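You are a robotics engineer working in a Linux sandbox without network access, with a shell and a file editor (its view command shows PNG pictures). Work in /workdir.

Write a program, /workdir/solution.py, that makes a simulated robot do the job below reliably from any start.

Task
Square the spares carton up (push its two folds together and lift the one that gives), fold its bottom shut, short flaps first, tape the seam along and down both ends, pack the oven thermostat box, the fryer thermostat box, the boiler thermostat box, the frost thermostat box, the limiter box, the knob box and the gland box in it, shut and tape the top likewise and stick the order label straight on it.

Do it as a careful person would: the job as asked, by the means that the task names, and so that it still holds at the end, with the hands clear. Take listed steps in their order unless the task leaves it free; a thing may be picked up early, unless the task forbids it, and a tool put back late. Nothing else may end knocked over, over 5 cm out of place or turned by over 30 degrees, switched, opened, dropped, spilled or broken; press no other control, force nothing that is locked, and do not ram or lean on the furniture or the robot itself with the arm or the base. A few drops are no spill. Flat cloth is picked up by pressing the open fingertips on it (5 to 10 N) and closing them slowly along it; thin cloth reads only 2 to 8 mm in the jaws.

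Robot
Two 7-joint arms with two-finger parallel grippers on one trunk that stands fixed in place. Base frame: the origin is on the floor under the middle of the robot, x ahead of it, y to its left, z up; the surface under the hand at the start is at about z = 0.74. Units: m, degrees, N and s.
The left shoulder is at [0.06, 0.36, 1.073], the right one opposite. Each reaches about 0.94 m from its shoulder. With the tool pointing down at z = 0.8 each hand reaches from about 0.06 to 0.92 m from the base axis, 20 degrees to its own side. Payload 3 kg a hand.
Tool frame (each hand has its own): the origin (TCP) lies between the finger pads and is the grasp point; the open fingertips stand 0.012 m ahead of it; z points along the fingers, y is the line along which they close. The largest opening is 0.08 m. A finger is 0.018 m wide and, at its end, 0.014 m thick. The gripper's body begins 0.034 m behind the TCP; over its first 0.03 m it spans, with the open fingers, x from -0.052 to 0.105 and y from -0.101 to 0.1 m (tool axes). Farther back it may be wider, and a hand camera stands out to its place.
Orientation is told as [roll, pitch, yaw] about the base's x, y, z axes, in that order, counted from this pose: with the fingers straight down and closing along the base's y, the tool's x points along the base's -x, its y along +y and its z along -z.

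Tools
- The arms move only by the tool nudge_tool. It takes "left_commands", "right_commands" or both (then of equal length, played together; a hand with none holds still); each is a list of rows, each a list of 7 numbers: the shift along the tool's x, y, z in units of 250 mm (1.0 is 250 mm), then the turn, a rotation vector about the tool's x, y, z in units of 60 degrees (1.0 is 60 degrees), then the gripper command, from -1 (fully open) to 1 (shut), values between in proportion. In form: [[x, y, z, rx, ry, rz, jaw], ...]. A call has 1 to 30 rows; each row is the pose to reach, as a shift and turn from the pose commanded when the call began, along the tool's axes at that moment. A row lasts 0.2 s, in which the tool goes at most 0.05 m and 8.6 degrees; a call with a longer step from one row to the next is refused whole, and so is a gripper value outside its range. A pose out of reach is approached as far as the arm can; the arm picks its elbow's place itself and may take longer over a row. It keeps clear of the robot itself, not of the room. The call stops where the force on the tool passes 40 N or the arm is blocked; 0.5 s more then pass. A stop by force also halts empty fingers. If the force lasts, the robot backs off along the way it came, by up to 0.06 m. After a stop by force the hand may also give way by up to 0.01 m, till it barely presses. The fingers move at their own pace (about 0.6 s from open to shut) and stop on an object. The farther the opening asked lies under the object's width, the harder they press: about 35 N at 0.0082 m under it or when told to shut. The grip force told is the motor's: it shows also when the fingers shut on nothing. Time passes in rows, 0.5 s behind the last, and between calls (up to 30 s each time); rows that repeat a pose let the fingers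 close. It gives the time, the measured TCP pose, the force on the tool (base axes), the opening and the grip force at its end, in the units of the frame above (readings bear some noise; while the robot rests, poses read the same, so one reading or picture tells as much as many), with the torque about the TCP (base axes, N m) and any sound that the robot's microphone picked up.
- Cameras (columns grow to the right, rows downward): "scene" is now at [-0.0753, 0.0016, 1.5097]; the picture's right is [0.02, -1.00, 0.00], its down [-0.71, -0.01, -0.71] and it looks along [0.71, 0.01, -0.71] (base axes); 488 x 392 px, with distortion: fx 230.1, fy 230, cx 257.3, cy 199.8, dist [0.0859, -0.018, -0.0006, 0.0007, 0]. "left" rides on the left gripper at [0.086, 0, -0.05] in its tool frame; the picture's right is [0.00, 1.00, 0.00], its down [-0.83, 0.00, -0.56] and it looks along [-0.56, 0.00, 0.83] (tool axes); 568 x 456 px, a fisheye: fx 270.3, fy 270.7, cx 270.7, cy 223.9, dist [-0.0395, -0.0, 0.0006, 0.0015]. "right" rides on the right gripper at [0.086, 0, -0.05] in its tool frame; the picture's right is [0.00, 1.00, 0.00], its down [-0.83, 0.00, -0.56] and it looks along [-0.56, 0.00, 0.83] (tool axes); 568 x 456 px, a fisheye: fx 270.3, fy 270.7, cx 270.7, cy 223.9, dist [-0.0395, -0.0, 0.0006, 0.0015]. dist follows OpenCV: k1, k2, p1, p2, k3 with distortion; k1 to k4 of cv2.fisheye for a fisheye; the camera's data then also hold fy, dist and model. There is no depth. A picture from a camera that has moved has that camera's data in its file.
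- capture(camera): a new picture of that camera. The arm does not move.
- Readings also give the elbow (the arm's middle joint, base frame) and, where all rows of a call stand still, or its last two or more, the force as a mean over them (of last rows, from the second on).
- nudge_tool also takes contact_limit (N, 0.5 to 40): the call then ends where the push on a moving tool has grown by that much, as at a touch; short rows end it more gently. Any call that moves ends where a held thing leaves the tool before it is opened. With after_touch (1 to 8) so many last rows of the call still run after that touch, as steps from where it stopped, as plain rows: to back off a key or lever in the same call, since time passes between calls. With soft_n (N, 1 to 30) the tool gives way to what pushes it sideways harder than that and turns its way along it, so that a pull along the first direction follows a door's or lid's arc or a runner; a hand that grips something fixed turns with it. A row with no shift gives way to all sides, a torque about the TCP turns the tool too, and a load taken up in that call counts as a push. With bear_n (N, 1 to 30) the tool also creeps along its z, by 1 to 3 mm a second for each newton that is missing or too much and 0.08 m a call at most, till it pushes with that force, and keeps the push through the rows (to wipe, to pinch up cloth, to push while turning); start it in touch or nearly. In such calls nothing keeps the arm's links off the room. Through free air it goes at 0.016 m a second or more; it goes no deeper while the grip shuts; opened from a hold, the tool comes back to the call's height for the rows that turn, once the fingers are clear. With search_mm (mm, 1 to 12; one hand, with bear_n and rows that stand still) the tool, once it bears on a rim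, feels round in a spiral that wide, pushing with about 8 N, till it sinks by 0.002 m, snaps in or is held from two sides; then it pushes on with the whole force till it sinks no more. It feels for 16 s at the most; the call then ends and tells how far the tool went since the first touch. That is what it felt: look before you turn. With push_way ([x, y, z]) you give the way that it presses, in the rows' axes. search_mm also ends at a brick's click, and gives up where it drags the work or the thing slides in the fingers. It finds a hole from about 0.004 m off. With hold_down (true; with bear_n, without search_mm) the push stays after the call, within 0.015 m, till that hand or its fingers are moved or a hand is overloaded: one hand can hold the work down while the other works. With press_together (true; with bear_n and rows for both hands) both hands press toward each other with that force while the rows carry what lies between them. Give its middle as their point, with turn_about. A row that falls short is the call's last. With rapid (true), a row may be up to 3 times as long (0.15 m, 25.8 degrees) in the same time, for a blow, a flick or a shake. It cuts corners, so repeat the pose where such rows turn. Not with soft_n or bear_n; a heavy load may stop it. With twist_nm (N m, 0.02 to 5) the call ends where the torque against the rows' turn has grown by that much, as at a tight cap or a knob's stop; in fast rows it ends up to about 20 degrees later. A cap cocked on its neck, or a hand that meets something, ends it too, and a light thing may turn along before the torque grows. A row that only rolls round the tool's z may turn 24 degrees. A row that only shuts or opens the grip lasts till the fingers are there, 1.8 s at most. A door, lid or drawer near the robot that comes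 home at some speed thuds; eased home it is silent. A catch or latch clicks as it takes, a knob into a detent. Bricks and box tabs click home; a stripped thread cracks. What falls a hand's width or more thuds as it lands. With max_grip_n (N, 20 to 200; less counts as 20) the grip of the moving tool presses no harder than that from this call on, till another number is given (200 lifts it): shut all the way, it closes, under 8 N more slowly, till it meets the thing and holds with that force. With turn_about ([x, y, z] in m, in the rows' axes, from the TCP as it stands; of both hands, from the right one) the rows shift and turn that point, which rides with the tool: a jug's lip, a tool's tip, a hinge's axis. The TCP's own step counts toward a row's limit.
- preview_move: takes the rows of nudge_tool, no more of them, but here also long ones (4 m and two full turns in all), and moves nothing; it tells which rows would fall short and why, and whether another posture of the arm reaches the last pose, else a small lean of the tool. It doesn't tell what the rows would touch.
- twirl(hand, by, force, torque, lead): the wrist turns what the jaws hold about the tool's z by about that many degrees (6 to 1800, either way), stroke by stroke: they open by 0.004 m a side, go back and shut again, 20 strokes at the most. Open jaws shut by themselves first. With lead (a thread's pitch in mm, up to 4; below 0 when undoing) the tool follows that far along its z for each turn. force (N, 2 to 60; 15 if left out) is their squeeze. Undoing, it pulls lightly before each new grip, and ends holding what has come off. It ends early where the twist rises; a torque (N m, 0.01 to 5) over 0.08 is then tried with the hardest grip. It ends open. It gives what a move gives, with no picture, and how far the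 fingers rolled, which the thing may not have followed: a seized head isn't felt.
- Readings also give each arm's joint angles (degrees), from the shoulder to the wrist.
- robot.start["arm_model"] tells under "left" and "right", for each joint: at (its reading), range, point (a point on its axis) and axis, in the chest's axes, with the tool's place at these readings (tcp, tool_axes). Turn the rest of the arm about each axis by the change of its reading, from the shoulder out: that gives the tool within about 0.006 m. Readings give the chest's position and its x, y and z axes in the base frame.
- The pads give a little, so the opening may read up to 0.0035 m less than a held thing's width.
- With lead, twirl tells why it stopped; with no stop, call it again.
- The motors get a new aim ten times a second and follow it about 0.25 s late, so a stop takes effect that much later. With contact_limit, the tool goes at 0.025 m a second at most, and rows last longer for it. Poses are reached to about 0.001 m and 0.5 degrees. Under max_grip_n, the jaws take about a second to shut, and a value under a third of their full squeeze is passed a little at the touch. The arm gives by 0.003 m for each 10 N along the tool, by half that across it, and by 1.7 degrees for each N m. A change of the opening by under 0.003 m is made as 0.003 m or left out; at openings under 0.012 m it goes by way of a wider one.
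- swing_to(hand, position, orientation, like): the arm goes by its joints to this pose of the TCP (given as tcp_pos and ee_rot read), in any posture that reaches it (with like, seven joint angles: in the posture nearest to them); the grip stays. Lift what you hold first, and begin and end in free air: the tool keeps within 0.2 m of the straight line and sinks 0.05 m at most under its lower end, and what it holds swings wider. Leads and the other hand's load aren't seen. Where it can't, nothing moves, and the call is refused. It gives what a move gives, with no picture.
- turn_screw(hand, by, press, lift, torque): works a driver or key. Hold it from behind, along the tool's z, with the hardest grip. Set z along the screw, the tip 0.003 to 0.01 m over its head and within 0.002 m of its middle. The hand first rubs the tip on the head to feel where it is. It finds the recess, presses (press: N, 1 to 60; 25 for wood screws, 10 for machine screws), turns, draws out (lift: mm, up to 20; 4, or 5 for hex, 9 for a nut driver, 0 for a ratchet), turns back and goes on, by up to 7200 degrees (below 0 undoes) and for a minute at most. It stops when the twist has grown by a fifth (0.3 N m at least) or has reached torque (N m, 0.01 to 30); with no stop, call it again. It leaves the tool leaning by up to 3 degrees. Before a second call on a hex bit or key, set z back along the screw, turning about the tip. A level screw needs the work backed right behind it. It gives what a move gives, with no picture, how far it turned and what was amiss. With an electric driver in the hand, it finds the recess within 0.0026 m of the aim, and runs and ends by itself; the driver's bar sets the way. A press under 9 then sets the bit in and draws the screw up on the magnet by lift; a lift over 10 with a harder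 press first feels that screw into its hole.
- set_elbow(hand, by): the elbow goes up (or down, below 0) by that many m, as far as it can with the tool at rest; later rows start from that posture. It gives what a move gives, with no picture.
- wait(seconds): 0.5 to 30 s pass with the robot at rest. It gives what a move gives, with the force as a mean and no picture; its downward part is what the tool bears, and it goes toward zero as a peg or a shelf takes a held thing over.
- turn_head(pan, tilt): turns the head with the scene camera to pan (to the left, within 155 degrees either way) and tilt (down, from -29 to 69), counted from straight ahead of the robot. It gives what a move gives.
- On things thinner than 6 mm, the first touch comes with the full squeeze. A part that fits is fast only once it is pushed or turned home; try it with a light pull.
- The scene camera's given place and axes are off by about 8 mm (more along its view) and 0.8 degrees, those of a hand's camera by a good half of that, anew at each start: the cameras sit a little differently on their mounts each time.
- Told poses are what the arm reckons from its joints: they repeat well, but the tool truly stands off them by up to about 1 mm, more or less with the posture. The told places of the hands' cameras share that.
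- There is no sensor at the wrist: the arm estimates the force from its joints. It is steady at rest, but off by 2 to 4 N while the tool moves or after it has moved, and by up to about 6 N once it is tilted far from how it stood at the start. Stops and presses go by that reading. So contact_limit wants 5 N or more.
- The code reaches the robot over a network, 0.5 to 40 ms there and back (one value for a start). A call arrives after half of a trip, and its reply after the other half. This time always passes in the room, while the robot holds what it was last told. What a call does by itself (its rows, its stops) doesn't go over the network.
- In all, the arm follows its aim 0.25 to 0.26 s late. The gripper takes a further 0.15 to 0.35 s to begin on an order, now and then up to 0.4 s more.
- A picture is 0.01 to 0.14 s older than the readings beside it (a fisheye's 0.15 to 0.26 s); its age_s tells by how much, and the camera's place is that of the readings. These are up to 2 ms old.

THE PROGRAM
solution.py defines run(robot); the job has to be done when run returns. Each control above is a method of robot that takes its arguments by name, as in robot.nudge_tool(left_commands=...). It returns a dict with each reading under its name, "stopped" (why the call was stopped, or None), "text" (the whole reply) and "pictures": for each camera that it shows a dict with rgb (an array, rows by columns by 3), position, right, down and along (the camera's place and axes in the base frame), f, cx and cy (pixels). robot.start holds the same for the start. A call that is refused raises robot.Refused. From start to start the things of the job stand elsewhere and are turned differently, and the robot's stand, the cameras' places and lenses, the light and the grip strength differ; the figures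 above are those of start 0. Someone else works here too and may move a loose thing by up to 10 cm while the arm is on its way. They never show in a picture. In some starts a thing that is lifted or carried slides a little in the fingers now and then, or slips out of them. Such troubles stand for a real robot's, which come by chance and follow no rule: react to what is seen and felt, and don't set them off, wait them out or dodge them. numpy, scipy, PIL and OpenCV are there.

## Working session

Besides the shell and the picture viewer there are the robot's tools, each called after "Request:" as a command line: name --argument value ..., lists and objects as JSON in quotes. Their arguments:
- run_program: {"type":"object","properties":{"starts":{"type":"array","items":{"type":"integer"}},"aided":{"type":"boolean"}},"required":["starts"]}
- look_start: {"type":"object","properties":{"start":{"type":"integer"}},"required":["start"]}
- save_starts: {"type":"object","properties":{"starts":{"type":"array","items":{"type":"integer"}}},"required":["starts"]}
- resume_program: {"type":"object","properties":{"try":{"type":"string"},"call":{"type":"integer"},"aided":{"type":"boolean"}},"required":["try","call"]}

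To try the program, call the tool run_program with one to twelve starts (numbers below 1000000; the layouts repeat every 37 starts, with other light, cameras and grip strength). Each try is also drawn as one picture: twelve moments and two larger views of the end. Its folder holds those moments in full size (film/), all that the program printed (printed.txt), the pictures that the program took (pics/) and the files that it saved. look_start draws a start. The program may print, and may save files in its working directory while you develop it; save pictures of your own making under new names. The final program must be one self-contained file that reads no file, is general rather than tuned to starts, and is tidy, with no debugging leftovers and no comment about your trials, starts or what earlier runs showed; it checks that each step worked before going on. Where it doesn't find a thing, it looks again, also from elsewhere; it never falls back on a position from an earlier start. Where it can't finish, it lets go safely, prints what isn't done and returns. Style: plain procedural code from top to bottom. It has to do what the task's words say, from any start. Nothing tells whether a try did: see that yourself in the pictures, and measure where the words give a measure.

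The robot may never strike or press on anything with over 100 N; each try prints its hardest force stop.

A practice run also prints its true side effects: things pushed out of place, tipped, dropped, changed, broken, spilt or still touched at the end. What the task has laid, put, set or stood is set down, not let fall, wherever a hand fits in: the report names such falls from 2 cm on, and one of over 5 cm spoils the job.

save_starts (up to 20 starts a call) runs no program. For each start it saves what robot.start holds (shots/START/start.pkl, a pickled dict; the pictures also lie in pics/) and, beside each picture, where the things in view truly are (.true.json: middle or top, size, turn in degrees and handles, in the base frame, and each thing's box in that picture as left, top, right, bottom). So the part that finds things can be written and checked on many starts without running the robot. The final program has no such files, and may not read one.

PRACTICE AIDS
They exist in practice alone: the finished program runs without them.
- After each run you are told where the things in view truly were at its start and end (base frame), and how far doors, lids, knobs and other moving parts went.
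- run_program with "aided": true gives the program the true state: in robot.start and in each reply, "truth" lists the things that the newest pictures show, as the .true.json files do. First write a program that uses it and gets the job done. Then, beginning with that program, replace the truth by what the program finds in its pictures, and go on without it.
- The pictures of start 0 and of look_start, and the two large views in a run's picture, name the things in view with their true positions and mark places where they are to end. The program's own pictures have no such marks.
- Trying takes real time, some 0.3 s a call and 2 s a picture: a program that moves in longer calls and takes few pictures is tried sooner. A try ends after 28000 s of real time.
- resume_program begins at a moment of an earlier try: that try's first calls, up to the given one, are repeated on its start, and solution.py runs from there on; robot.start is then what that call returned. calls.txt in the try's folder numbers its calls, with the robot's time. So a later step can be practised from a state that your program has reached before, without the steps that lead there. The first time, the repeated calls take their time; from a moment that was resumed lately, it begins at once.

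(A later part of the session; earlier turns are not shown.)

```bash
cd /workdir/dev; cat job.py
```

```text
# ---------------------------------------------------------------- the carton

LONG, WIDE, CARD, FLAP = 0.120, 0.085, 0.004, 0.085  # half the inside length and width; thickness; length of a flap
BOTTOM_UP, TOP_UP = 0.929, 0.845  # height of the shut upper face, either way up


def inward(hand, line=Y):
    """The direction along line that leads from this hand's side to the middle."""
    return -SIDE[hand] * line * np.sign(line[1])


def stand_back(spot):
    """Both hands rise and go to the sides of the spot, looking at it."""
    def path(hand):
        p, R = S.aim[hand]
        rest = at(spot, 1.0) - 0.33 * inward(hand)
        high = max(p[2], 1.0)
        return [(at(p, high), R), (at(rest, high), leaning(inward(hand), 78)), (rest, leaning(inward(hand), 78))]
    both(path, jaw=0.08)
    for hand in SIDE:
        settle(hand)


def clasp(axis, most):
    """Close both hands in along the axis until they press firmly on what is between them."""
    for _ in range(int(most / 0.002)):
        if sum(lag(hand) @ inward(hand, axis) for hand in SIDE) > 0.008:
            return True
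        both(lambda hand: shifted(hand, 0.002 * inward(hand, axis)), hold=1)
    return False


def carry(legs, step=0.012, turn=4):
    """Move both hands as one body; a leg is the place of their middle and their turn from now."""
    middle = (S.aim['left'][0] + S.aim['right'][0]) / 2
    both(lambda hand: [(p + T @ (S.aim[hand][0] - middle), T @ S.aim[hand][1]) for p, T in legs], step=step, turn=turn)


def half_span(opened):
    """Half the distance between the two folds of a tube that is opened by this angle."""
    return np.sqrt(LONG ** 2 + WIDE ** 2 + 2 * LONG * WIDE * cos(opened))


def square_up(middle, yaw, spot):
    """Push the folds together, lift the right one, open the tube to its stop and stand it bottom up."""
    u = way(yaw)
    middle = middle - 0.018 * np.cross(Z, u)
    corner = at(middle, TABLE + CARD + 0.0005) + (LONG - WIDE) * u

    def edge(hand, point, lean):
        return touching(point, leaning(SIDE[hand] * u, lean) @ rot(Z, 180), -0.009)

    def lying(opened, rocked, push, leans, up=0.0):
        folds = {'left': corner + 2 * LONG * (Z * sin(rocked) - u * cos(rocked)),
                 'right': corner + 2 * WIDE * (u * cos(opened - rocked) + Z * sin(opened - rocked)) - 0.002 * Z}
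        squeeze = push * unit(folds['right'] - folds['left'])
        return {hand: edge(hand, folds[hand] + SIDE[hand] * squeeze + up * Z, lean) for hand, lean in zip(SIDE, leans)}

    def hanging(opened, leans):
        height = TABLE + 0.02 + 2 * LONG * WIDE * sin(opened) / half_span(opened)
        return {hand: edge(hand, at(middle, height) - SIDE[hand] * half_span(opened) * u, lean) for hand, lean in zip(SIDE, leans)}

    def at_folds(push, up):
        return lying(2, 0, push, (9, 6.5), up).get

    def through(*stages, step=0.008):
        both(lambda hand: [stage[hand] for stage in stages], step=step, turn=4, hold=1)
        st('open')  #DEV
        return sum(lag(hand) @ inward(hand, u) for hand in SIDE)

    both(at_folds(-0.015, 0.12), jaw=0.03)
    for hand in SIDE:
        settle(hand)
    both(at_folds(-0.008, 0.015), step=0.02)
    both(at_folds(-0.008, 0), step=0.004, hold=1)
    need(through(lying(2, 0, 0.004, (9, 6.5)), step=0.003) > 0.003, 'the fingertips missed the folds')
    through(lying(6.5, 0, 0.004, (9, 6.5)), lying(6.5, 0, 0.008, (9, 6.5)), lying(8, 0, 0.011, (9, 7)), step=0.002)
    strain = through(lying(13, 0, 0.009, (9, 9)), lying(20, 0, 0.007, (9, 11)), lying(32, 2, 0.004, (11, 11)), step=0.005)
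    print(strain)  #DEV
    if strain > 0.015:
        through(lying(20, 0, -0.001, (9, 11)), lying(2, 0, 0.001, (9, 6.5)))
        raise Trouble('the fold did not give')
    through(lying(40, 10, 0.003, (15, 11)), lying(50, 17, 0.002, (22, 15)), hanging(62, (30, 22)))
    elbows_up()
    through(hanging(76, (38, 30)), hanging(90, (45, 38)))
    elbows_up()
    through(hanging(105, (52, 46)), hanging(120, (58, 53)), hanging(135, (64, 60)))
    elbows_up()
    need(clasp(u, 0.02), 'the carton did not open between the hands')
    st('clasp')  #DEV
    held, over = (S.aim['left'][0] + S.aim['right'][0]) / 2, at(spot, 0.98) - 0.02 * X
    carry([(at(held, 0.95), np.eye(3)), (over, rot(Z, -90 - yaw))])
    carry([(over, rot(Y, roll)) for roll in (30, 60, 90)])
    st('rolled')  #DEV
    rolled = dict(S.aim)
    squeeze = half_span(135) - ((rolled['left'][0] + rolled['left'][1] @ A(-0.009, 0, 0.012)) - (rolled['right'][0] + rolled['right'][1] @ A(-0.009, 0, 0.012)))[1] / 2

    def standing(hand, opened, seam, z, push):
        fold = LONG * way(seam) - WIDE * way(seam + opened - 180)
        R = rot(Z, (seam - 45) * (0.8 if hand == 'left' else -0.2)) @ rolled[hand][1]
        return touching(at(spot, z) + SIDE[hand] * (fold - push * unit(fold)), R, -0.009)

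    both(lambda hand: [standing(hand, 135, seam, z, squeeze) for seam, z in ((45, 0.96), (56, 0.94), (68, 0.92))], step=0.01, turn=4)
    both(lambda hand: standing(hand, 135, 68, 0.897, squeeze), step=0.005)
    st('down'); print(squeeze)  #DEV
    both(lambda hand: [standing(hand, opened, seam, 0.897, 0) for opened, seam in ((125, 75), (112, 84), (100, 90), (75, 90))], step=0.008)
    st('eased', 't')  #DEV
    both(lambda hand: standing(hand, 65, 90, 0.897, -0.03), step=0.012)


def on_flap(hinge, inn, angle, radius):
    """A point on the outer face of a flap that is folded in by angle."""
    return hinge + radius * (inn * sin(angle) + Z * cos(angle)) + CARD * (Z * sin(angle) - inn * cos(angle))


def crease_shorts(centre, yaw, top):
    """Fold both short flaps in with spread fingertips, which also squares the loose tube."""
    def fingers(hand, angle, back=0.0):
        inn = inward(hand, way(yaw))
        hinge = at(centre, top - 0.0065) - (LONG + back) * inn
        return touching(on_flap(hinge, inn, angle, 0.03), leaning(inn, 72), -0.009)

    both(lambda hand: fingers(hand, 0, 0.06), jaw=0.06)
    both(lambda hand: [fingers(hand, angle) for angle in (0, 20, 40, 60, 80, 105)], step=0.006, hold=1)
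    st('creased', 'b')  #DEV
    both(lambda hand: [fingers(hand, 70), fingers(hand, 35), fingers(hand, 35, 0.06)], step=0.012)


def crease_long(centre, yaw, top, far, start):
    """One finger of each hand holds a short flap down while the other draws a long flap over it and presses it flat."""
    across = np.cross(inward('right', way(yaw)), Z) * (-1 if far else 1)

    def fingers(hand, deep, angle, roll, width, up=0.0, back=0.0):
        inn = inward(hand, way(yaw))
        R = rot(np.cross(Z, across), roll) @ leaning(inn, 72)
        hinge = at(centre, top - 0.0065 + up) - (LONG + back) * inn + (deep - WIDE) * across
        return touching(on_flap(hinge, inn, angle, 0.028), R, -0.009, -np.sign(R[2, 1]) * (width / 2 + 0.014))

    def curl(hands, keys, counts):
        rows = np.vstack([np.linspace(a, b, count + 1)[1:] for a, b, count in zip(keys, keys[1:], counts)])
        play({hand: [fingers(hand, *row) for row in rows] for hand in hands}, dict.fromkeys(hands, rows[:, 3]))
        st('curled', 'bt'[top < 0.9])  #DEV

    before, held = (0.058, start, 17, 0.08, 0, 0.06), (0.069, 108, 17, 0.08, -0.005, 0)
    pinched, slid_out, flat = (0.069, 96, 64, 0.016, -0.005, 0), (0.122, 108, 25, 0.052, 0, 0), (0.122, 100, 2, 0.052, 0, 0)
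    both(lambda hand: fingers(hand, *before), jaw=0.08)
    curl(SIDE, [before, (0.058, start, 17, 0.08, 0, 0), (0.069, 88, 17, 0.08, 0, 0), held, held], (7, 3 + (88 - start) // 10, 4, 1))
    curl(SIDE, [held, (0.069, 101, 56, 0.072, -0.005, 0), pinched], (9, 14))
    for hand in SIDE:
        curl([hand], [pinched, (0.073, 84, 60, 0.022, 0, 0), (0.093, 84, 44, 0.031, 0, 0), (0.122, 84, 25, 0.052, 0, 0), slid_out], (3, 3, 5, 3))
    curl(SIDE, [slid_out, flat, flat], (6, 1))
    curl(SIDE, [flat, (0.105, 90, 2, 0.052, 0.075, 0), (0.105, 90, 2, 0.052, 0.075, 0.07)], (7, 4))


def quarter_turn(centre, yaw, top, spot):
    """Two fingertips push the walls near opposite corners until the carton has turned left by a quarter."""
    askew = near(yaw, 0, 90)
    deep, broad = (WIDE, LONG) if abs(sin(yaw)) > 0.7 else (LONG, WIDE)

    def finger(hand, share, gap=0.0, back=0.0):
        arm = rot(Z, askew + share * (90 - askew)) @ A(deep + CARD + gap, broad - 0.014 + back, 0)
        point = at(centre + share * (spot - centre) + SIDE[hand] * arm, top - 0.012)
        return touching(point, leaning(inward(hand, way(90 + askew * (1 - share))), 68), 0.009, 0.014)

    both(lambda hand: [finger(hand, 0, 0.012, 0.07), finger(hand, 0, 0.012)], jaw=0)
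    both(lambda hand: [finger(hand, share) for share in np.linspace(0, 1, 19)], step=0.012, hold=1)
    both(lambda hand: finger(hand, 1, 0.06), step=0.02)
    st('turned', 'bt'[top < 0.9])  #DEV


def hold_shut(centre, yaw, top):
    """The left hand closes down on both long flaps, near the robot's end."""
    along = way(near(yaw, 0, 180))
    R = upright(azimuth(along))

    def tent(angle):
        return at(centre - 0.095 * along, top + 0.0095 + 0.072 * cos(angle) + CARD * sin(angle)), R

    angles = np.arange(45, 97, 3)
    gaps = np.minimum(0.08, 2 * (WIDE - 0.072 * sin(np.minimum(angles + 3, 90)) + CARD * cos(np.minimum(angles + 3, 90))))
    go(left=[(at(S.aim['left'][0], top + 0.14), S.aim['left'][1]), (tent(0)[0] + 0.04 * Z, R)], jaws={'left': 0.08})
    settle('left')
    go(left=tent(42), step=0.012)
    play({'left': [tent(angle) for angle in angles]}, {'left': gaps})
    st('tent', 'bt'[top < 0.9])  #DEV


# ---------------------------------------------------------------- the tape gun

ROLLER, ROLLER_R = A(-0.182, -0.035, 0), 0.0125  # the roller's middle, from the grip, and its radius
BRACE = rot(Y, -19)  # with the hand tilted so, the handle's tail rests under the wrist and the gun cannot tip


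def pried():
    """By how many degrees the gun's handle has levered the jaws apart."""
    return max(0, (opening('right') - 0.022) / 0.00033)


def gun_grip(place, yaw, z):
    return at(place, z), upright(yaw) @ BRACE


def slide_gun(place, yaw, by):
    """Shift the gun along the table by the top of its handle."""
    go(right=[(at(place, 0.83), upright(yaw)), (at(place, 0.787), upright(yaw))], jaws={'right': 0.05}, step=0.02)
    grip('right', 0)
    shift('right', by, step=0.006, hold=1)
    grip('right', 0.06)
    shift('right', 0.04 * Z)


def take_gun(place, yaw, feeder):
    go(right=[(at(S.aim['right'][0], 1.02), S.aim['right'][1]), (at(place + 0.06 * way(yaw), 1.0), upright(yaw))], jaws={'right': 0.06})
    settle('right')
    shift('right', -0.05 * Z, hold=1)
    place, yaw = see_gun(True)
    p, R = gun_grip(place, yaw, 0.769)
    aside = next((d for d in np.arange(0, 0.06, 0.01) if clearance(hand_points(0.06) @ R.T + p + d * way(yaw + 90), [feeder]) > 0.006), 0.06) * way(yaw + 90)
    print('   aside', mm(aside))  #DEV
    if aside.any():
        slide_gun(place, yaw, aside)
    go(right=gun_grip(place + aside, yaw, 0.82))
    go(right=gun_grip(place + aside, yaw, 0.769), step=0.012, hold=1)
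    grip('right', 0, 4, max_grip_n=200)
    need(0.017 < opening('right') < 0.026, 'the tape gun was not in the jaws')
    snap('gun gripped', 'scene'); print('   force', S.reply['right_finger_force'])  #DEV
    go(right=gun_grip(place + aside, yaw, 0.95), step=0.02)
    snap('gun lifted', 'scene')  #DEV
    return place, yaw, aside


def put_gun_back(place, yaw, aside):
    go(right=[(at(S.aim['right'][0], 1.1) - 0.15 * Y, S.aim['right'][1]), gun_grip(place + aside, yaw, 1.0), gun_grip(place + aside, yaw, 0.8)])
    snap('gun back', 'scene')  #DEV
    go(right=gun_grip(place + aside - 0.002 * way(yaw), yaw, 0.7695), step=0.005, hold=1)
    grip('right', 0.06)
    shift('right', 0.06 * Z)
    if aside.any():
        slide_gun(place + aside, yaw, -aside)
    shift('right', 0.12 * Z)


def tape(centre, yaw, top):
    """Run the gun up the far end, along the seam and down the near end, and cut the tape there."""
    along = way(near(yaw, 0, 180))
    end, leftward, roller = LONG + CARD, np.cross(Z, along), ROLLER.copy()
    wall, now = end + ROLLER_R, A(end + 0.03, 0.03, 3, 0)

    def gun(x, z, slope, sag):
        R = rot(leftward, -slope) @ np.column_stack([Z, along, leftward])
        return at(centre + x * along, top + z) - R @ roller, R @ BRACE @ rot(Z, -sag)

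    def roll(*keys, step=0.005, sag=0.0):
        rows, S.heard = [], ''
        for key in np.column_stack([keys, np.full(len(keys), sag)]):
            count = max(np.linalg.norm(key[:2] - now[:2]) / step, abs(key[2:] - now[2:]).sum() / 5, 1)
            rows.extend(np.linspace(now, key, int(np.ceil(count)) + 1)[1:])
            now[:] = key
        play({'right': [gun(*row) for row in rows + rows[-1:]]})
        print('  ', np.round(now[:2] * 1000), np.round(now[2:]), opening('right'), mm(lag('right')), S.heard[7:])  #DEV

    p, R = gun(*now)
    go(right=[(at(S.aim['right'][0], 1.12), S.aim['right'][1]), (p - 0.16 * leftward + 0.03 * Z, R), (p, R)])
    settle('right')
    roller[:] = see_roller()
    hold_shut(centre, yaw, top)
    for press in (0.02, 0.026, 0.032):
        roll((end + 0.03, now[1], 3), (end + 0.03, -0.054, 3), step=0.02)
        roll((wall - press, -0.054, 3), step=0.003)
        roll((wall - press, -0.008, 3))
        if 'rip' in S.heard:
            break
    need('rip' in S.heard, 'the tape did not stick')
    roll((wall - press, 0.0145, 3), (end - 0.01, 0.008, 10), (end - 0.07, 0.008, 10))

    R = leaning(-leftward, 58)
    stand = touching(at(centre - 0.035 * along + 0.056 * leftward, top), R, -0.009)[0]
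    shift('left', 0.04 * Z, step=0.01)
    go(left=[(at(centre - 0.115 * along + 0.17 * leftward, top + 0.1), S.aim['left'][1]), (stand + 0.05 * Z, R)], jaws={'left': 0.08})
    go(left=(stand - 0.013 * Z, R), step=0.008, hold=1)
    roll((0.008 - end, 0.008, 10), step=0.012)
    need('rip' in S.heard, 'the tape did not run along the seam')

    roll((-end - 0.005, 0.0155, 10), (-end - 0.018, 0.0135, 10), (-end - 0.018, 0.0095, 50), (-end - 0.018, 0.001, 96), step=0.01)
    sag = pried()
    roll((-end - 0.018, -0.0065, 96), step=0.004, sag=sag)
    for touch in np.arange(0, 0.02, 0.002) - wall:
        roll((touch, -0.0065, 96), step=0.004, sag=sag)
        if lag('right') @ along > 0.0015:
            break
    roll((touch, -0.051, 96), sag=sag)
    sag = pried()
    for slope, deeper in ((48, 0.003), (43, 0.004), (39, 0.005), (36, 0.006), (33, 0.008), (33, 0.012)):
        roll((touch + deeper, -0.051 - deeper, slope), sag=sag)
        if 'snap' in S.heard:
            break
    need('snap' in S.heard, 'the tape was not cut')
    roll((-end - 0.06, now[1], slope), step=0.008, sag=sag)
    shift('left', 0.05 * Z, step=0.01)
    st('taped', 'bt'[top < 0.9])  #DEV


def flip(centre, yaw, spot):
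    """Press the long walls between both hands and turn the carton over."""
    line, wall = way(near(yaw, 0, 180) + 90), WIDE + CARD

    def hands(hand, middle, across, turned, half):
        inn, dip = inward(hand, across), -12 * cos(turned)
        R = rot(across, turned - 180) @ leaning(inn, 90 - dip)
        return middle - (half + 0.012 * cos(dip) + 0.009 * abs(sin(dip))) * inn, R

    low, over, high, down = at(centre, 0.86), at(centre, 0.96), at(spot, 0.96), at(spot, 0.811)
    both(lambda hand: [hands(hand, at(centre, 1.0), line, turned, 0.23) for turned in (180, 90, 0)], jaw=0.07)
    both(lambda hand: [hands(hand, over, line, 0, wall + 0.012), hands(hand, low, line, 0, wall + 0.012)], step=0.02)
    both(lambda hand: hands(hand, low, line, 0, wall - 0.002), step=0.004, hold=1)
    need(clasp(line, 0.012), 'the carton was not between the hands')
    half = (S.aim['left'][0] - S.aim['right'][0]) @ line / 2 - 0.012 * cos(12) - 0.009 * sin(12) - 0.002
    st('clasp'); print(half)  #DEV
    both(lambda hand: [hands(hand, low, line, 0, half), hands(hand, over, line, 0, half), hands(hand, high, Y, 0, half)], step=0.012)
    st('lifted')  #DEV
    both(lambda hand: [hands(hand, high, Y, turned, half) for turned in range(5, 181, 5)], step=0.012, hold=1)
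    st('over')  #DEV
    both(lambda hand: hands(hand, down + 0.015 * Z, Y, 180, half), step=0.012)
    both(lambda hand: hands(hand, down, Y, 180, half), step=0.004, hold=1)
    st('down')  #DEV
    both(lambda hand: hands(hand, down, Y, 180, wall + 0.008), step=0.004)
    both(lambda hand: hands(hand, at(spot, 0.87), Y, 180, wall + 0.05), step=0.02)
    st('flipped', 't')  #DEV


def splay(centre, yaw):
    """Bend both long top flaps outward, so that they lead the hand in."""
    def fingers(hand, out, z):
        inn = inward(hand, way(yaw + 90))
        return at(centre - out * inn, z), upright(azimuth(inn))

    both(lambda hand: [fingers(hand, 0.2, 1.0), fingers(hand, 0.064, 0.98), fingers(hand, 0.064, 0.917)], jaw=0.06)
    both(lambda hand: fingers(hand, WIDE + 0.023, 0.917), step=0.006, hold=1)
    st('splayed', 't')  #DEV
    both(lambda hand: [fingers(hand, 0.075, 0.917), fingers(hand, 0.075, 0.98), fingers(hand, 0.2, 1.0)], step=0.02)
    st('splayed', 't')  #DEV
```

```bash
cd /workdir/dev; cat pack.py label.py
```

```text
# ---------------------------------------------------------------- the boxes

BOXES = {'oven thermostat': (0.052, 0.074, 0.040), 'fryer thermostat': (0.052, 0.074, 0.040),
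         'boiler thermostat': (0.052, 0.074, 0.040), 'frost thermostat': (0.052, 0.074, 0.040),
         'limiter': (0.046, 0.060, 0.036), 'knob': (0.048, 0.050, 0.042), 'gland': (0.046, 0.060, 0.030)}
BITE, HOVER, ABOVE = 0.005, 0.09, 1.0  # depth of a grip; distance of the last look; height for carrying
Block = namedtuple('Block', 'centre yaw size')  # stands on the table; size[0] lies along yaw
Grasp = namedtuple('Grasp', 'hand turn lean skew spare offset')


def hand_points(width):
    """Points on the outside of a hand, in its tool frame."""
    fingers = [(x, side * (width / 2 + y), z) for x in (-0.009, 0.009) for side in (-1, 1)
               for y, z in ((0, 0.012), (0.014, 0.012), (0.015, -0.01), (0.022, -0.03))]
    palm = [(side * x, y, z) for side in (-1, 1) for x, z in ((0.022, -0.034), (0.032, -0.1)) for y in np.linspace(-0.1, 0.1, 9)]
    fittings = [(x, y, z) for x in (-0.052, 0.07, 0.108) for y in (-0.02, 0.02) for z in (-0.046, -0.088)]
    wrist = [(0.055 * cos(a), 0.055 * sin(a), z) for a in range(0, 360, 45) for z in (-0.12, -0.2)]
    return np.array(fingers + palm + fittings + wrist)


def clearance(points, blocks):
    """The least gap between these points and the table or the blocks."""
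    gaps = [points[:, 2].min() - TABLE]
    for block in blocks:
        local = np.abs((points - at(block.centre, TABLE)) @ rot(Z, block.yaw))
        gaps.append((local - A(0.5, 0.5, 1) * block.size).max(axis=1).min())
    return min(gaps)


def span(box, grasp):
    """How wide a box is between the jaws."""
    return box.size[0 if grasp.turn % 180 else 1] / cos(grasp.skew) + 0.018 * abs(sin(grasp.skew))


def grasp_pose(box, grasp):
    """The pose and the opening with which the hand comes to a box."""
    yaw = box.yaw + grasp.turn + grasp.skew
    R = rot(way(yaw - 90), grasp.lean) @ upright(yaw)
    depth = 0.01 if grasp.lean else BITE
    return at(box.centre, TABLE + box.size[2] - depth) - grasp.offset * way(yaw), R, min(0.08, span(box, grasp) + grasp.spare)


def can_grasp(box, grasp, blocks):
    p, R, width = grasp_pose(box, grasp)
    side = SIDE[grasp.hand]
    arm = p - A(0.06, 0.36 * side, 1.073)
    if not -228 < side * split(grasp.hand, R)[1] < 95 or np.linalg.norm(arm - 0.22 * R[:, 2]) > 0.84:
        return False
    points = np.vstack([hand_points(width) - back * Z for back in (0, 0.03, 0.06, HOVER)]) @ R.T + p
    farther = p + 0.005 * unit(at(arm, 0))
    return clearance(points, blocks) > grasp.spare / 5 and all(posture(grasp.hand, farther + up * Z, R) is not None for up in (0, 0.1))


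def packing_grasps(box):
    """Upright grasps across the narrow side, off its middle by as much as the hand needs in the carton."""
    turns = sorted((-90, 90), key=lambda turn: abs(near(box.yaw + turn, -60) + 60))
    return [Grasp('left', turn, 0, 0, spare, box.size[1] / 2 - 0.023) for spare in (0.018, 0.01) for turn in turns]


def any_grasps(box):
    """Every way to pick a box up, the surest first."""
    hands = [hand for hand in SIDE if hand == 'left' or box.centre[1] < 0.1]
    grasps = [Grasp(*choice) for choice in product(hands, (-90, 90, 0, 180), (0, 15, -15, 28, -28, 33, -45, 45, -56, 56),
                                                   (0, 12, -12, 24, -24), (0.018, 0.008, 0.004), (0, 0.011, -0.011))]
    tight = {g: min(g.spare, 0.08 - span(box, g)) for g in grasps}
    return sorted((g for g in grasps if tight[g] > 0.0035 and not (g.skew and g.offset)), key=lambda g: (
        abs(g.lean) + 1.5 * abs(g.skew) + 70 * (g.hand == 'right') + 4000 * (0.018 - tight[g]) + 2000 * abs(g.offset)))


def first_grasp(box, grasps, blocks):
    return next((grasp for grasp in grasps if can_grasp(box, grasp, blocks)), None)


def packing_carton(spot):
    return Block(spot, 0, (2 * WIDE + 0.04, 2 * LONG + 0.02, 0.195))


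def plan_move(box, others, obstacles, barred, spot):
    """A grasp and a free place from which the box can be packed, or None. Barred are discs to stay out of."""
    grid = [A(x, y, 0) for x in np.arange(0.52, 0.81, 0.02) for y in np.arange(0.2, 0.57, 0.02)]

    def room(p):
        return min([0.12] + [np.linalg.norm(p - other.centre) for other in others] + [np.linalg.norm(p - q) - r + 0.12 for q, r in barred])

    places = sorted((p for p in grid if room(p) > 0.09), key=lambda p: 0.01 * np.linalg.norm(p - A(0.62, 0.42, 0)) - room(p))
    for grasp in islice((g for g in any_grasps(box) if can_grasp(box, g, others + obstacles)), 6):
        for p, facing in product(places, (-90, -60, -30, 0, -120, -150, 180, 30, 60)):
            moved = Block(p, facing - grasp.turn, box.size)
            if can_grasp(moved, grasp._replace(skew=0), others + obstacles) and first_grasp(moved, packing_grasps(moved), others + [packing_carton(spot)]):
                return grasp, moved
    return None


def over(hand, p, R, width=None, swivel=0):
    """Rise, cross over to above p, and turn the hand on the way."""
    here, turned = S.aim[hand]
    shoulder = A(0.06, 0.36 * SIDE[hand], 0)

    def drawn_in(q):
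        arm = at(q, 0) - shoulder
        return at(shoulder + arm * min(1, 0.74 / np.linalg.norm(arm)), ABOVE)

    legs = [(at(here, max(here[2], 0.88)), turned), (drawn_in(here), turned), (drawn_in(p), R)]
    go(**{hand: legs}, jaws={hand: width} if width else None)
    settle(hand, swivel)


def holds(hand, width):
    return width - 0.006 < opening(hand) < width + 0.016


def pick(boxes, name, grasp):
    """Come up to a box, look once more and take it."""
    hand, box = grasp.hand, boxes[name]
    p, R, width = grasp_pose(box, grasp)
    over(hand, p - HOVER * R[:, 2], R, width)
    go(**{hand: (p - HOVER * R[:, 2], R)}, step=0.03, hold=1)
    seen = boxes[name] = see_box(name, box, hand)
    need(np.linalg.norm(seen.centre - box.centre) < 0.015 and abs(near(seen.yaw - box.yaw, 0)) < 12 and seen.size == box.size,
         f'the {name} box is not where it was')
    p, R, width = grasp_pose(seen, grasp)
    go(**{hand: [(p - 0.035 * R[:, 2], R), (p, R)]}, step=0.012, hold=1)
    grip(hand, 0, 2, max_grip_n=20)
    print('   gripped', name, opening(hand), S.reply[hand + '_finger_force'], qq(), S.reply['clock'])  #DEV
    need(holds(hand, box.size[0 if grasp.turn % 180 else 1]), f'the {name} box is not in the jaws')
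    shift(hand, 0.06 * Z, step=0.015)


def lower(hand, most):
    """Go down until what is held touches."""
    try:
        shift(hand, -most * Z, step=0.002, options={'contact_limit': 8})
    except Trouble:
        need(opening(hand) > 0.03, 'the box slipped out')


def move_box(boxes, name, grasp, place):
    """Put a box down in another place on the table."""
    pick(boxes, name, grasp)
    hand, (p, R, width) = grasp.hand, grasp_pose(place, grasp._replace(skew=0))
    over(hand, p, R)
    go(**{hand: (p + 0.025 * Z, R)}, step=0.03)
    go(**{hand: (p, R)}, step=0.006, hold=1)
    st('placed')  #DEV
    grip(hand, width)
    shift(hand, 0.06 * Z, step=0.015)
    boxes[name] = place


def stow(box, centre, yaw, row, tilt, floor):
    """Set the held box down in one row of the carton; a tilted hand reaches farther toward the left end."""
    along = way(near(yaw, 90, 180))
    across = row * np.cross(along, Z)
    R = rot(np.cross(along, Z), tilt) @ upright(azimuth(across))
    width, _, height = box.size
    middle, end = (0.033, 0.047) if tilt else (0, -0.017)

    def inside(s, z):
        return at(centre + 0.028 * across + s * along, z), R

    low = floor + width / 2 * sin(tilt) + (height - BITE) * cos(tilt)
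    over('left', *inside(middle, ABOVE), swivel=40)
    held()  #DEV
    go(left=[inside(middle, ABOVE), inside(middle, low + 0.06), inside(end, low + 0.014)], step=0.02)
    lower('left', 0.017)
    st('set'); print(opening('left'), pose('left')[0][2] - low, S.reply['stopped'], qq())  #DEV
    grip('left', width + 0.01)
    shift('left', -0.012 * R[:, 2], step=0.004, jaws={'left': width + (0.024 if tilt else 0.01)})
    shift('left', -0.018 * R[:, 2], step=0.006)
    go(left=[inside(middle, low + 0.06), inside(middle, ABOVE)], step=0.03)


def clear_away(boxes, obstacles, barred, spot):
    """Move the boxes that stand in the way or out of an upright hand's reach."""
    for _ in range(4):
        for name in sorted(boxes, key=lambda name: np.linalg.norm(boxes[name].centre - spot)):
            box = boxes[name]
            if any(np.linalg.norm(box.centre - q) < r - 0.02 for q, r in barred) or not first_grasp(box, packing_grasps(box), [packing_carton(spot)]):
                plan = plan_move(box, [boxes[other] for other in boxes if other != name], obstacles, barred, spot)
                print('   move', name, plan and (tuple(plan[0]), mm(plan[1].centre), plan[1].yaw))  #DEV
                if plan:
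                    try:
                        move_box(boxes, name, *plan)
                    except Trouble as trouble:
                        print(trouble, S.reply['clock'], mm(pose(plan[0].hand)[0]))
                        grip(plan[0].hand, 0.08)
                        boxes[name] = see_box(name, box, plan[0].hand)


def pack(boxes, spot):
    """The four thermostats go on the floor in two rows, the three small boxes on top of them."""
    slots = [(1, 30, 0.748), (-1, 30, 0.748), (1, 0, 0.748), (-1, 0, 0.748), (1, 30, 0.788), (-1, 0, 0.788), (1, 0, 0.788)]
    for name, slot in zip(BOXES, slots):
        for _ in range(6):
            box, others = boxes[name], [boxes[other] for other in boxes if other != name]
            grasp = first_grasp(box, packing_grasps(box), others + [packing_carton(spot)])
            try:
                if grasp:
                    pick(boxes, name, grasp)
                    stow(box, *see_carton(TOP_UP), *slot)
                    del boxes[name]
                    print('   packed', name, S.robot.n); show_boxes()  #DEV
                    break
                plan = plan_move(box, others, [packing_carton(spot)], [(spot, 0.265)], spot)
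                need(plan, f'the {name} box cannot be reached')
                print('   move', name, plan[0])  #DEV
                move_box(boxes, name, *plan)
            except Trouble as trouble:
                print(trouble, S.reply['clock'], mm(pose('left')[0]))
                need(opening('left') < 0.02 or S.jaw['left'] > 0, 'still held')
                grip('left', 0.08)
                boxes[name] = see_box(name, box, 'left')
        need(name not in boxes, f'the {name} box could not be picked up')


# ---------------------------------------------------------------- the label

LABEL_Z, LABEL_GRIP = 0.815, A(-0.052, -0.030, 0)  # its height on the feeder; where it is pinched, from its middle


def sideways(heading, dip):
    """Tool axes of a hand that points along heading, dip degrees down, and closes from above and below."""
    z, x = way(heading) * cos(dip) - Z * sin(dip), way(heading + 90)
    return np.column_stack([x, np.cross(z, x), z])


def take_label(centre, heading):
    """Pinch the corner that stands out from the feeder and peel the label off."""
    go(right=[(at(S.aim['right'][0], 1.02), S.aim['right'][1]), (at(centre, 0.98), upright(heading))], hold=1)
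    centre, heading = see_label(True)
    R, p = sideways(heading + 75, 33), at(centre, LABEL_Z + 0.005) + rot(Z, heading) @ LABEL_GRIP
    before = p - 0.04 * way(heading + 75)
    go(right=[(at(S.aim['right'][0], 1.02), S.aim['right'][1]), (at(before, 1.0), R)], jaws={'right': 0.03})
    settle('right')
    go(right=(before, R), step=0.03)
    go(right=(p, R), step=0.01, hold=1)
    lb('in')  #DEV
    grip('right', 0, 3, max_grip_n=20)
    lb('shut')  #DEV
    go(right=[(p + 0.035 * Z, R), (p + 0.105 * Z + 0.02 * way(heading), R), (p + 0.145 * Z + 0.02 * way(heading), R)], step=0.005)
    lb('up')  #DEV


def stick_label(centre, yaw, top):
    """Lay the label on the right flap, hold its far half down, let go of it and wipe it flat."""
    heading = near(yaw, 0, 180)
    frame, R = rot(Z, heading), sideways(heading + 75, 0)

    def on_top(x, y, z):
        return at(centre, top) + frame @ A(x, y - 0.044, z)

    def pinch(z, back=0.0):
        return on_top(*LABEL_GRIP[:2], z) - back * R[:, 2], R

    go(right=[(at(S.aim['right'][0], 1.0), S.aim['right'][1]), pinch(1.0 - top, 0.12)])
    settle('right')
    go(right=pinch(0.08), step=0.03)
    lb('over'); snap('label over', 'right')  #DEV
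    go(right=pinch(0.022), step=0.005, hold=1)
    lb('laid')  #DEV
    P = leaning(-frame[:, 1], 25)
    go(left=[(at(S.aim['left'][0], 1.0), S.aim['left'][1]), touching(on_top(0.025, 0.01, 0.1), P, -0.009)], jaws={'left': 0})
    settle('left')
    go(left=touching(on_top(0.025, 0.01, 0.02), P, -0.009), step=0.02)
    go(left=touching(on_top(0.025, 0.01, -0.003), P, -0.009), step=0.005, hold=1)
    lb('pressed')  #DEV
    go(right=pinch(0.028), jaws={'right': 0.02}, hold=3)
    lb('open')  #DEV
    go(right=pinch(0.03, 0.036), step=0.004)
    lb('out')  #DEV
    go(right=[pinch(0.06, 0.06), pinch(0.16, 0.16)], step=0.03)
    shift('left', 0.03 * Z, step=0.01)
    go(left=(on_top(0.046, 0, 0.04), upright(heading)))
    for width, direction in ((0.004, -1), (0.04, 1)):
        go(left=[(on_top(direction * x, 0, 0.012 + z), upright(heading)) for x in np.linspace(-0.046, 0.046, 7) for z in (0.008, -0.004, -0.004, 0.008)],
           jaws={'left': width}, step=0.016)
        lb('dabbed')  #DEV
```

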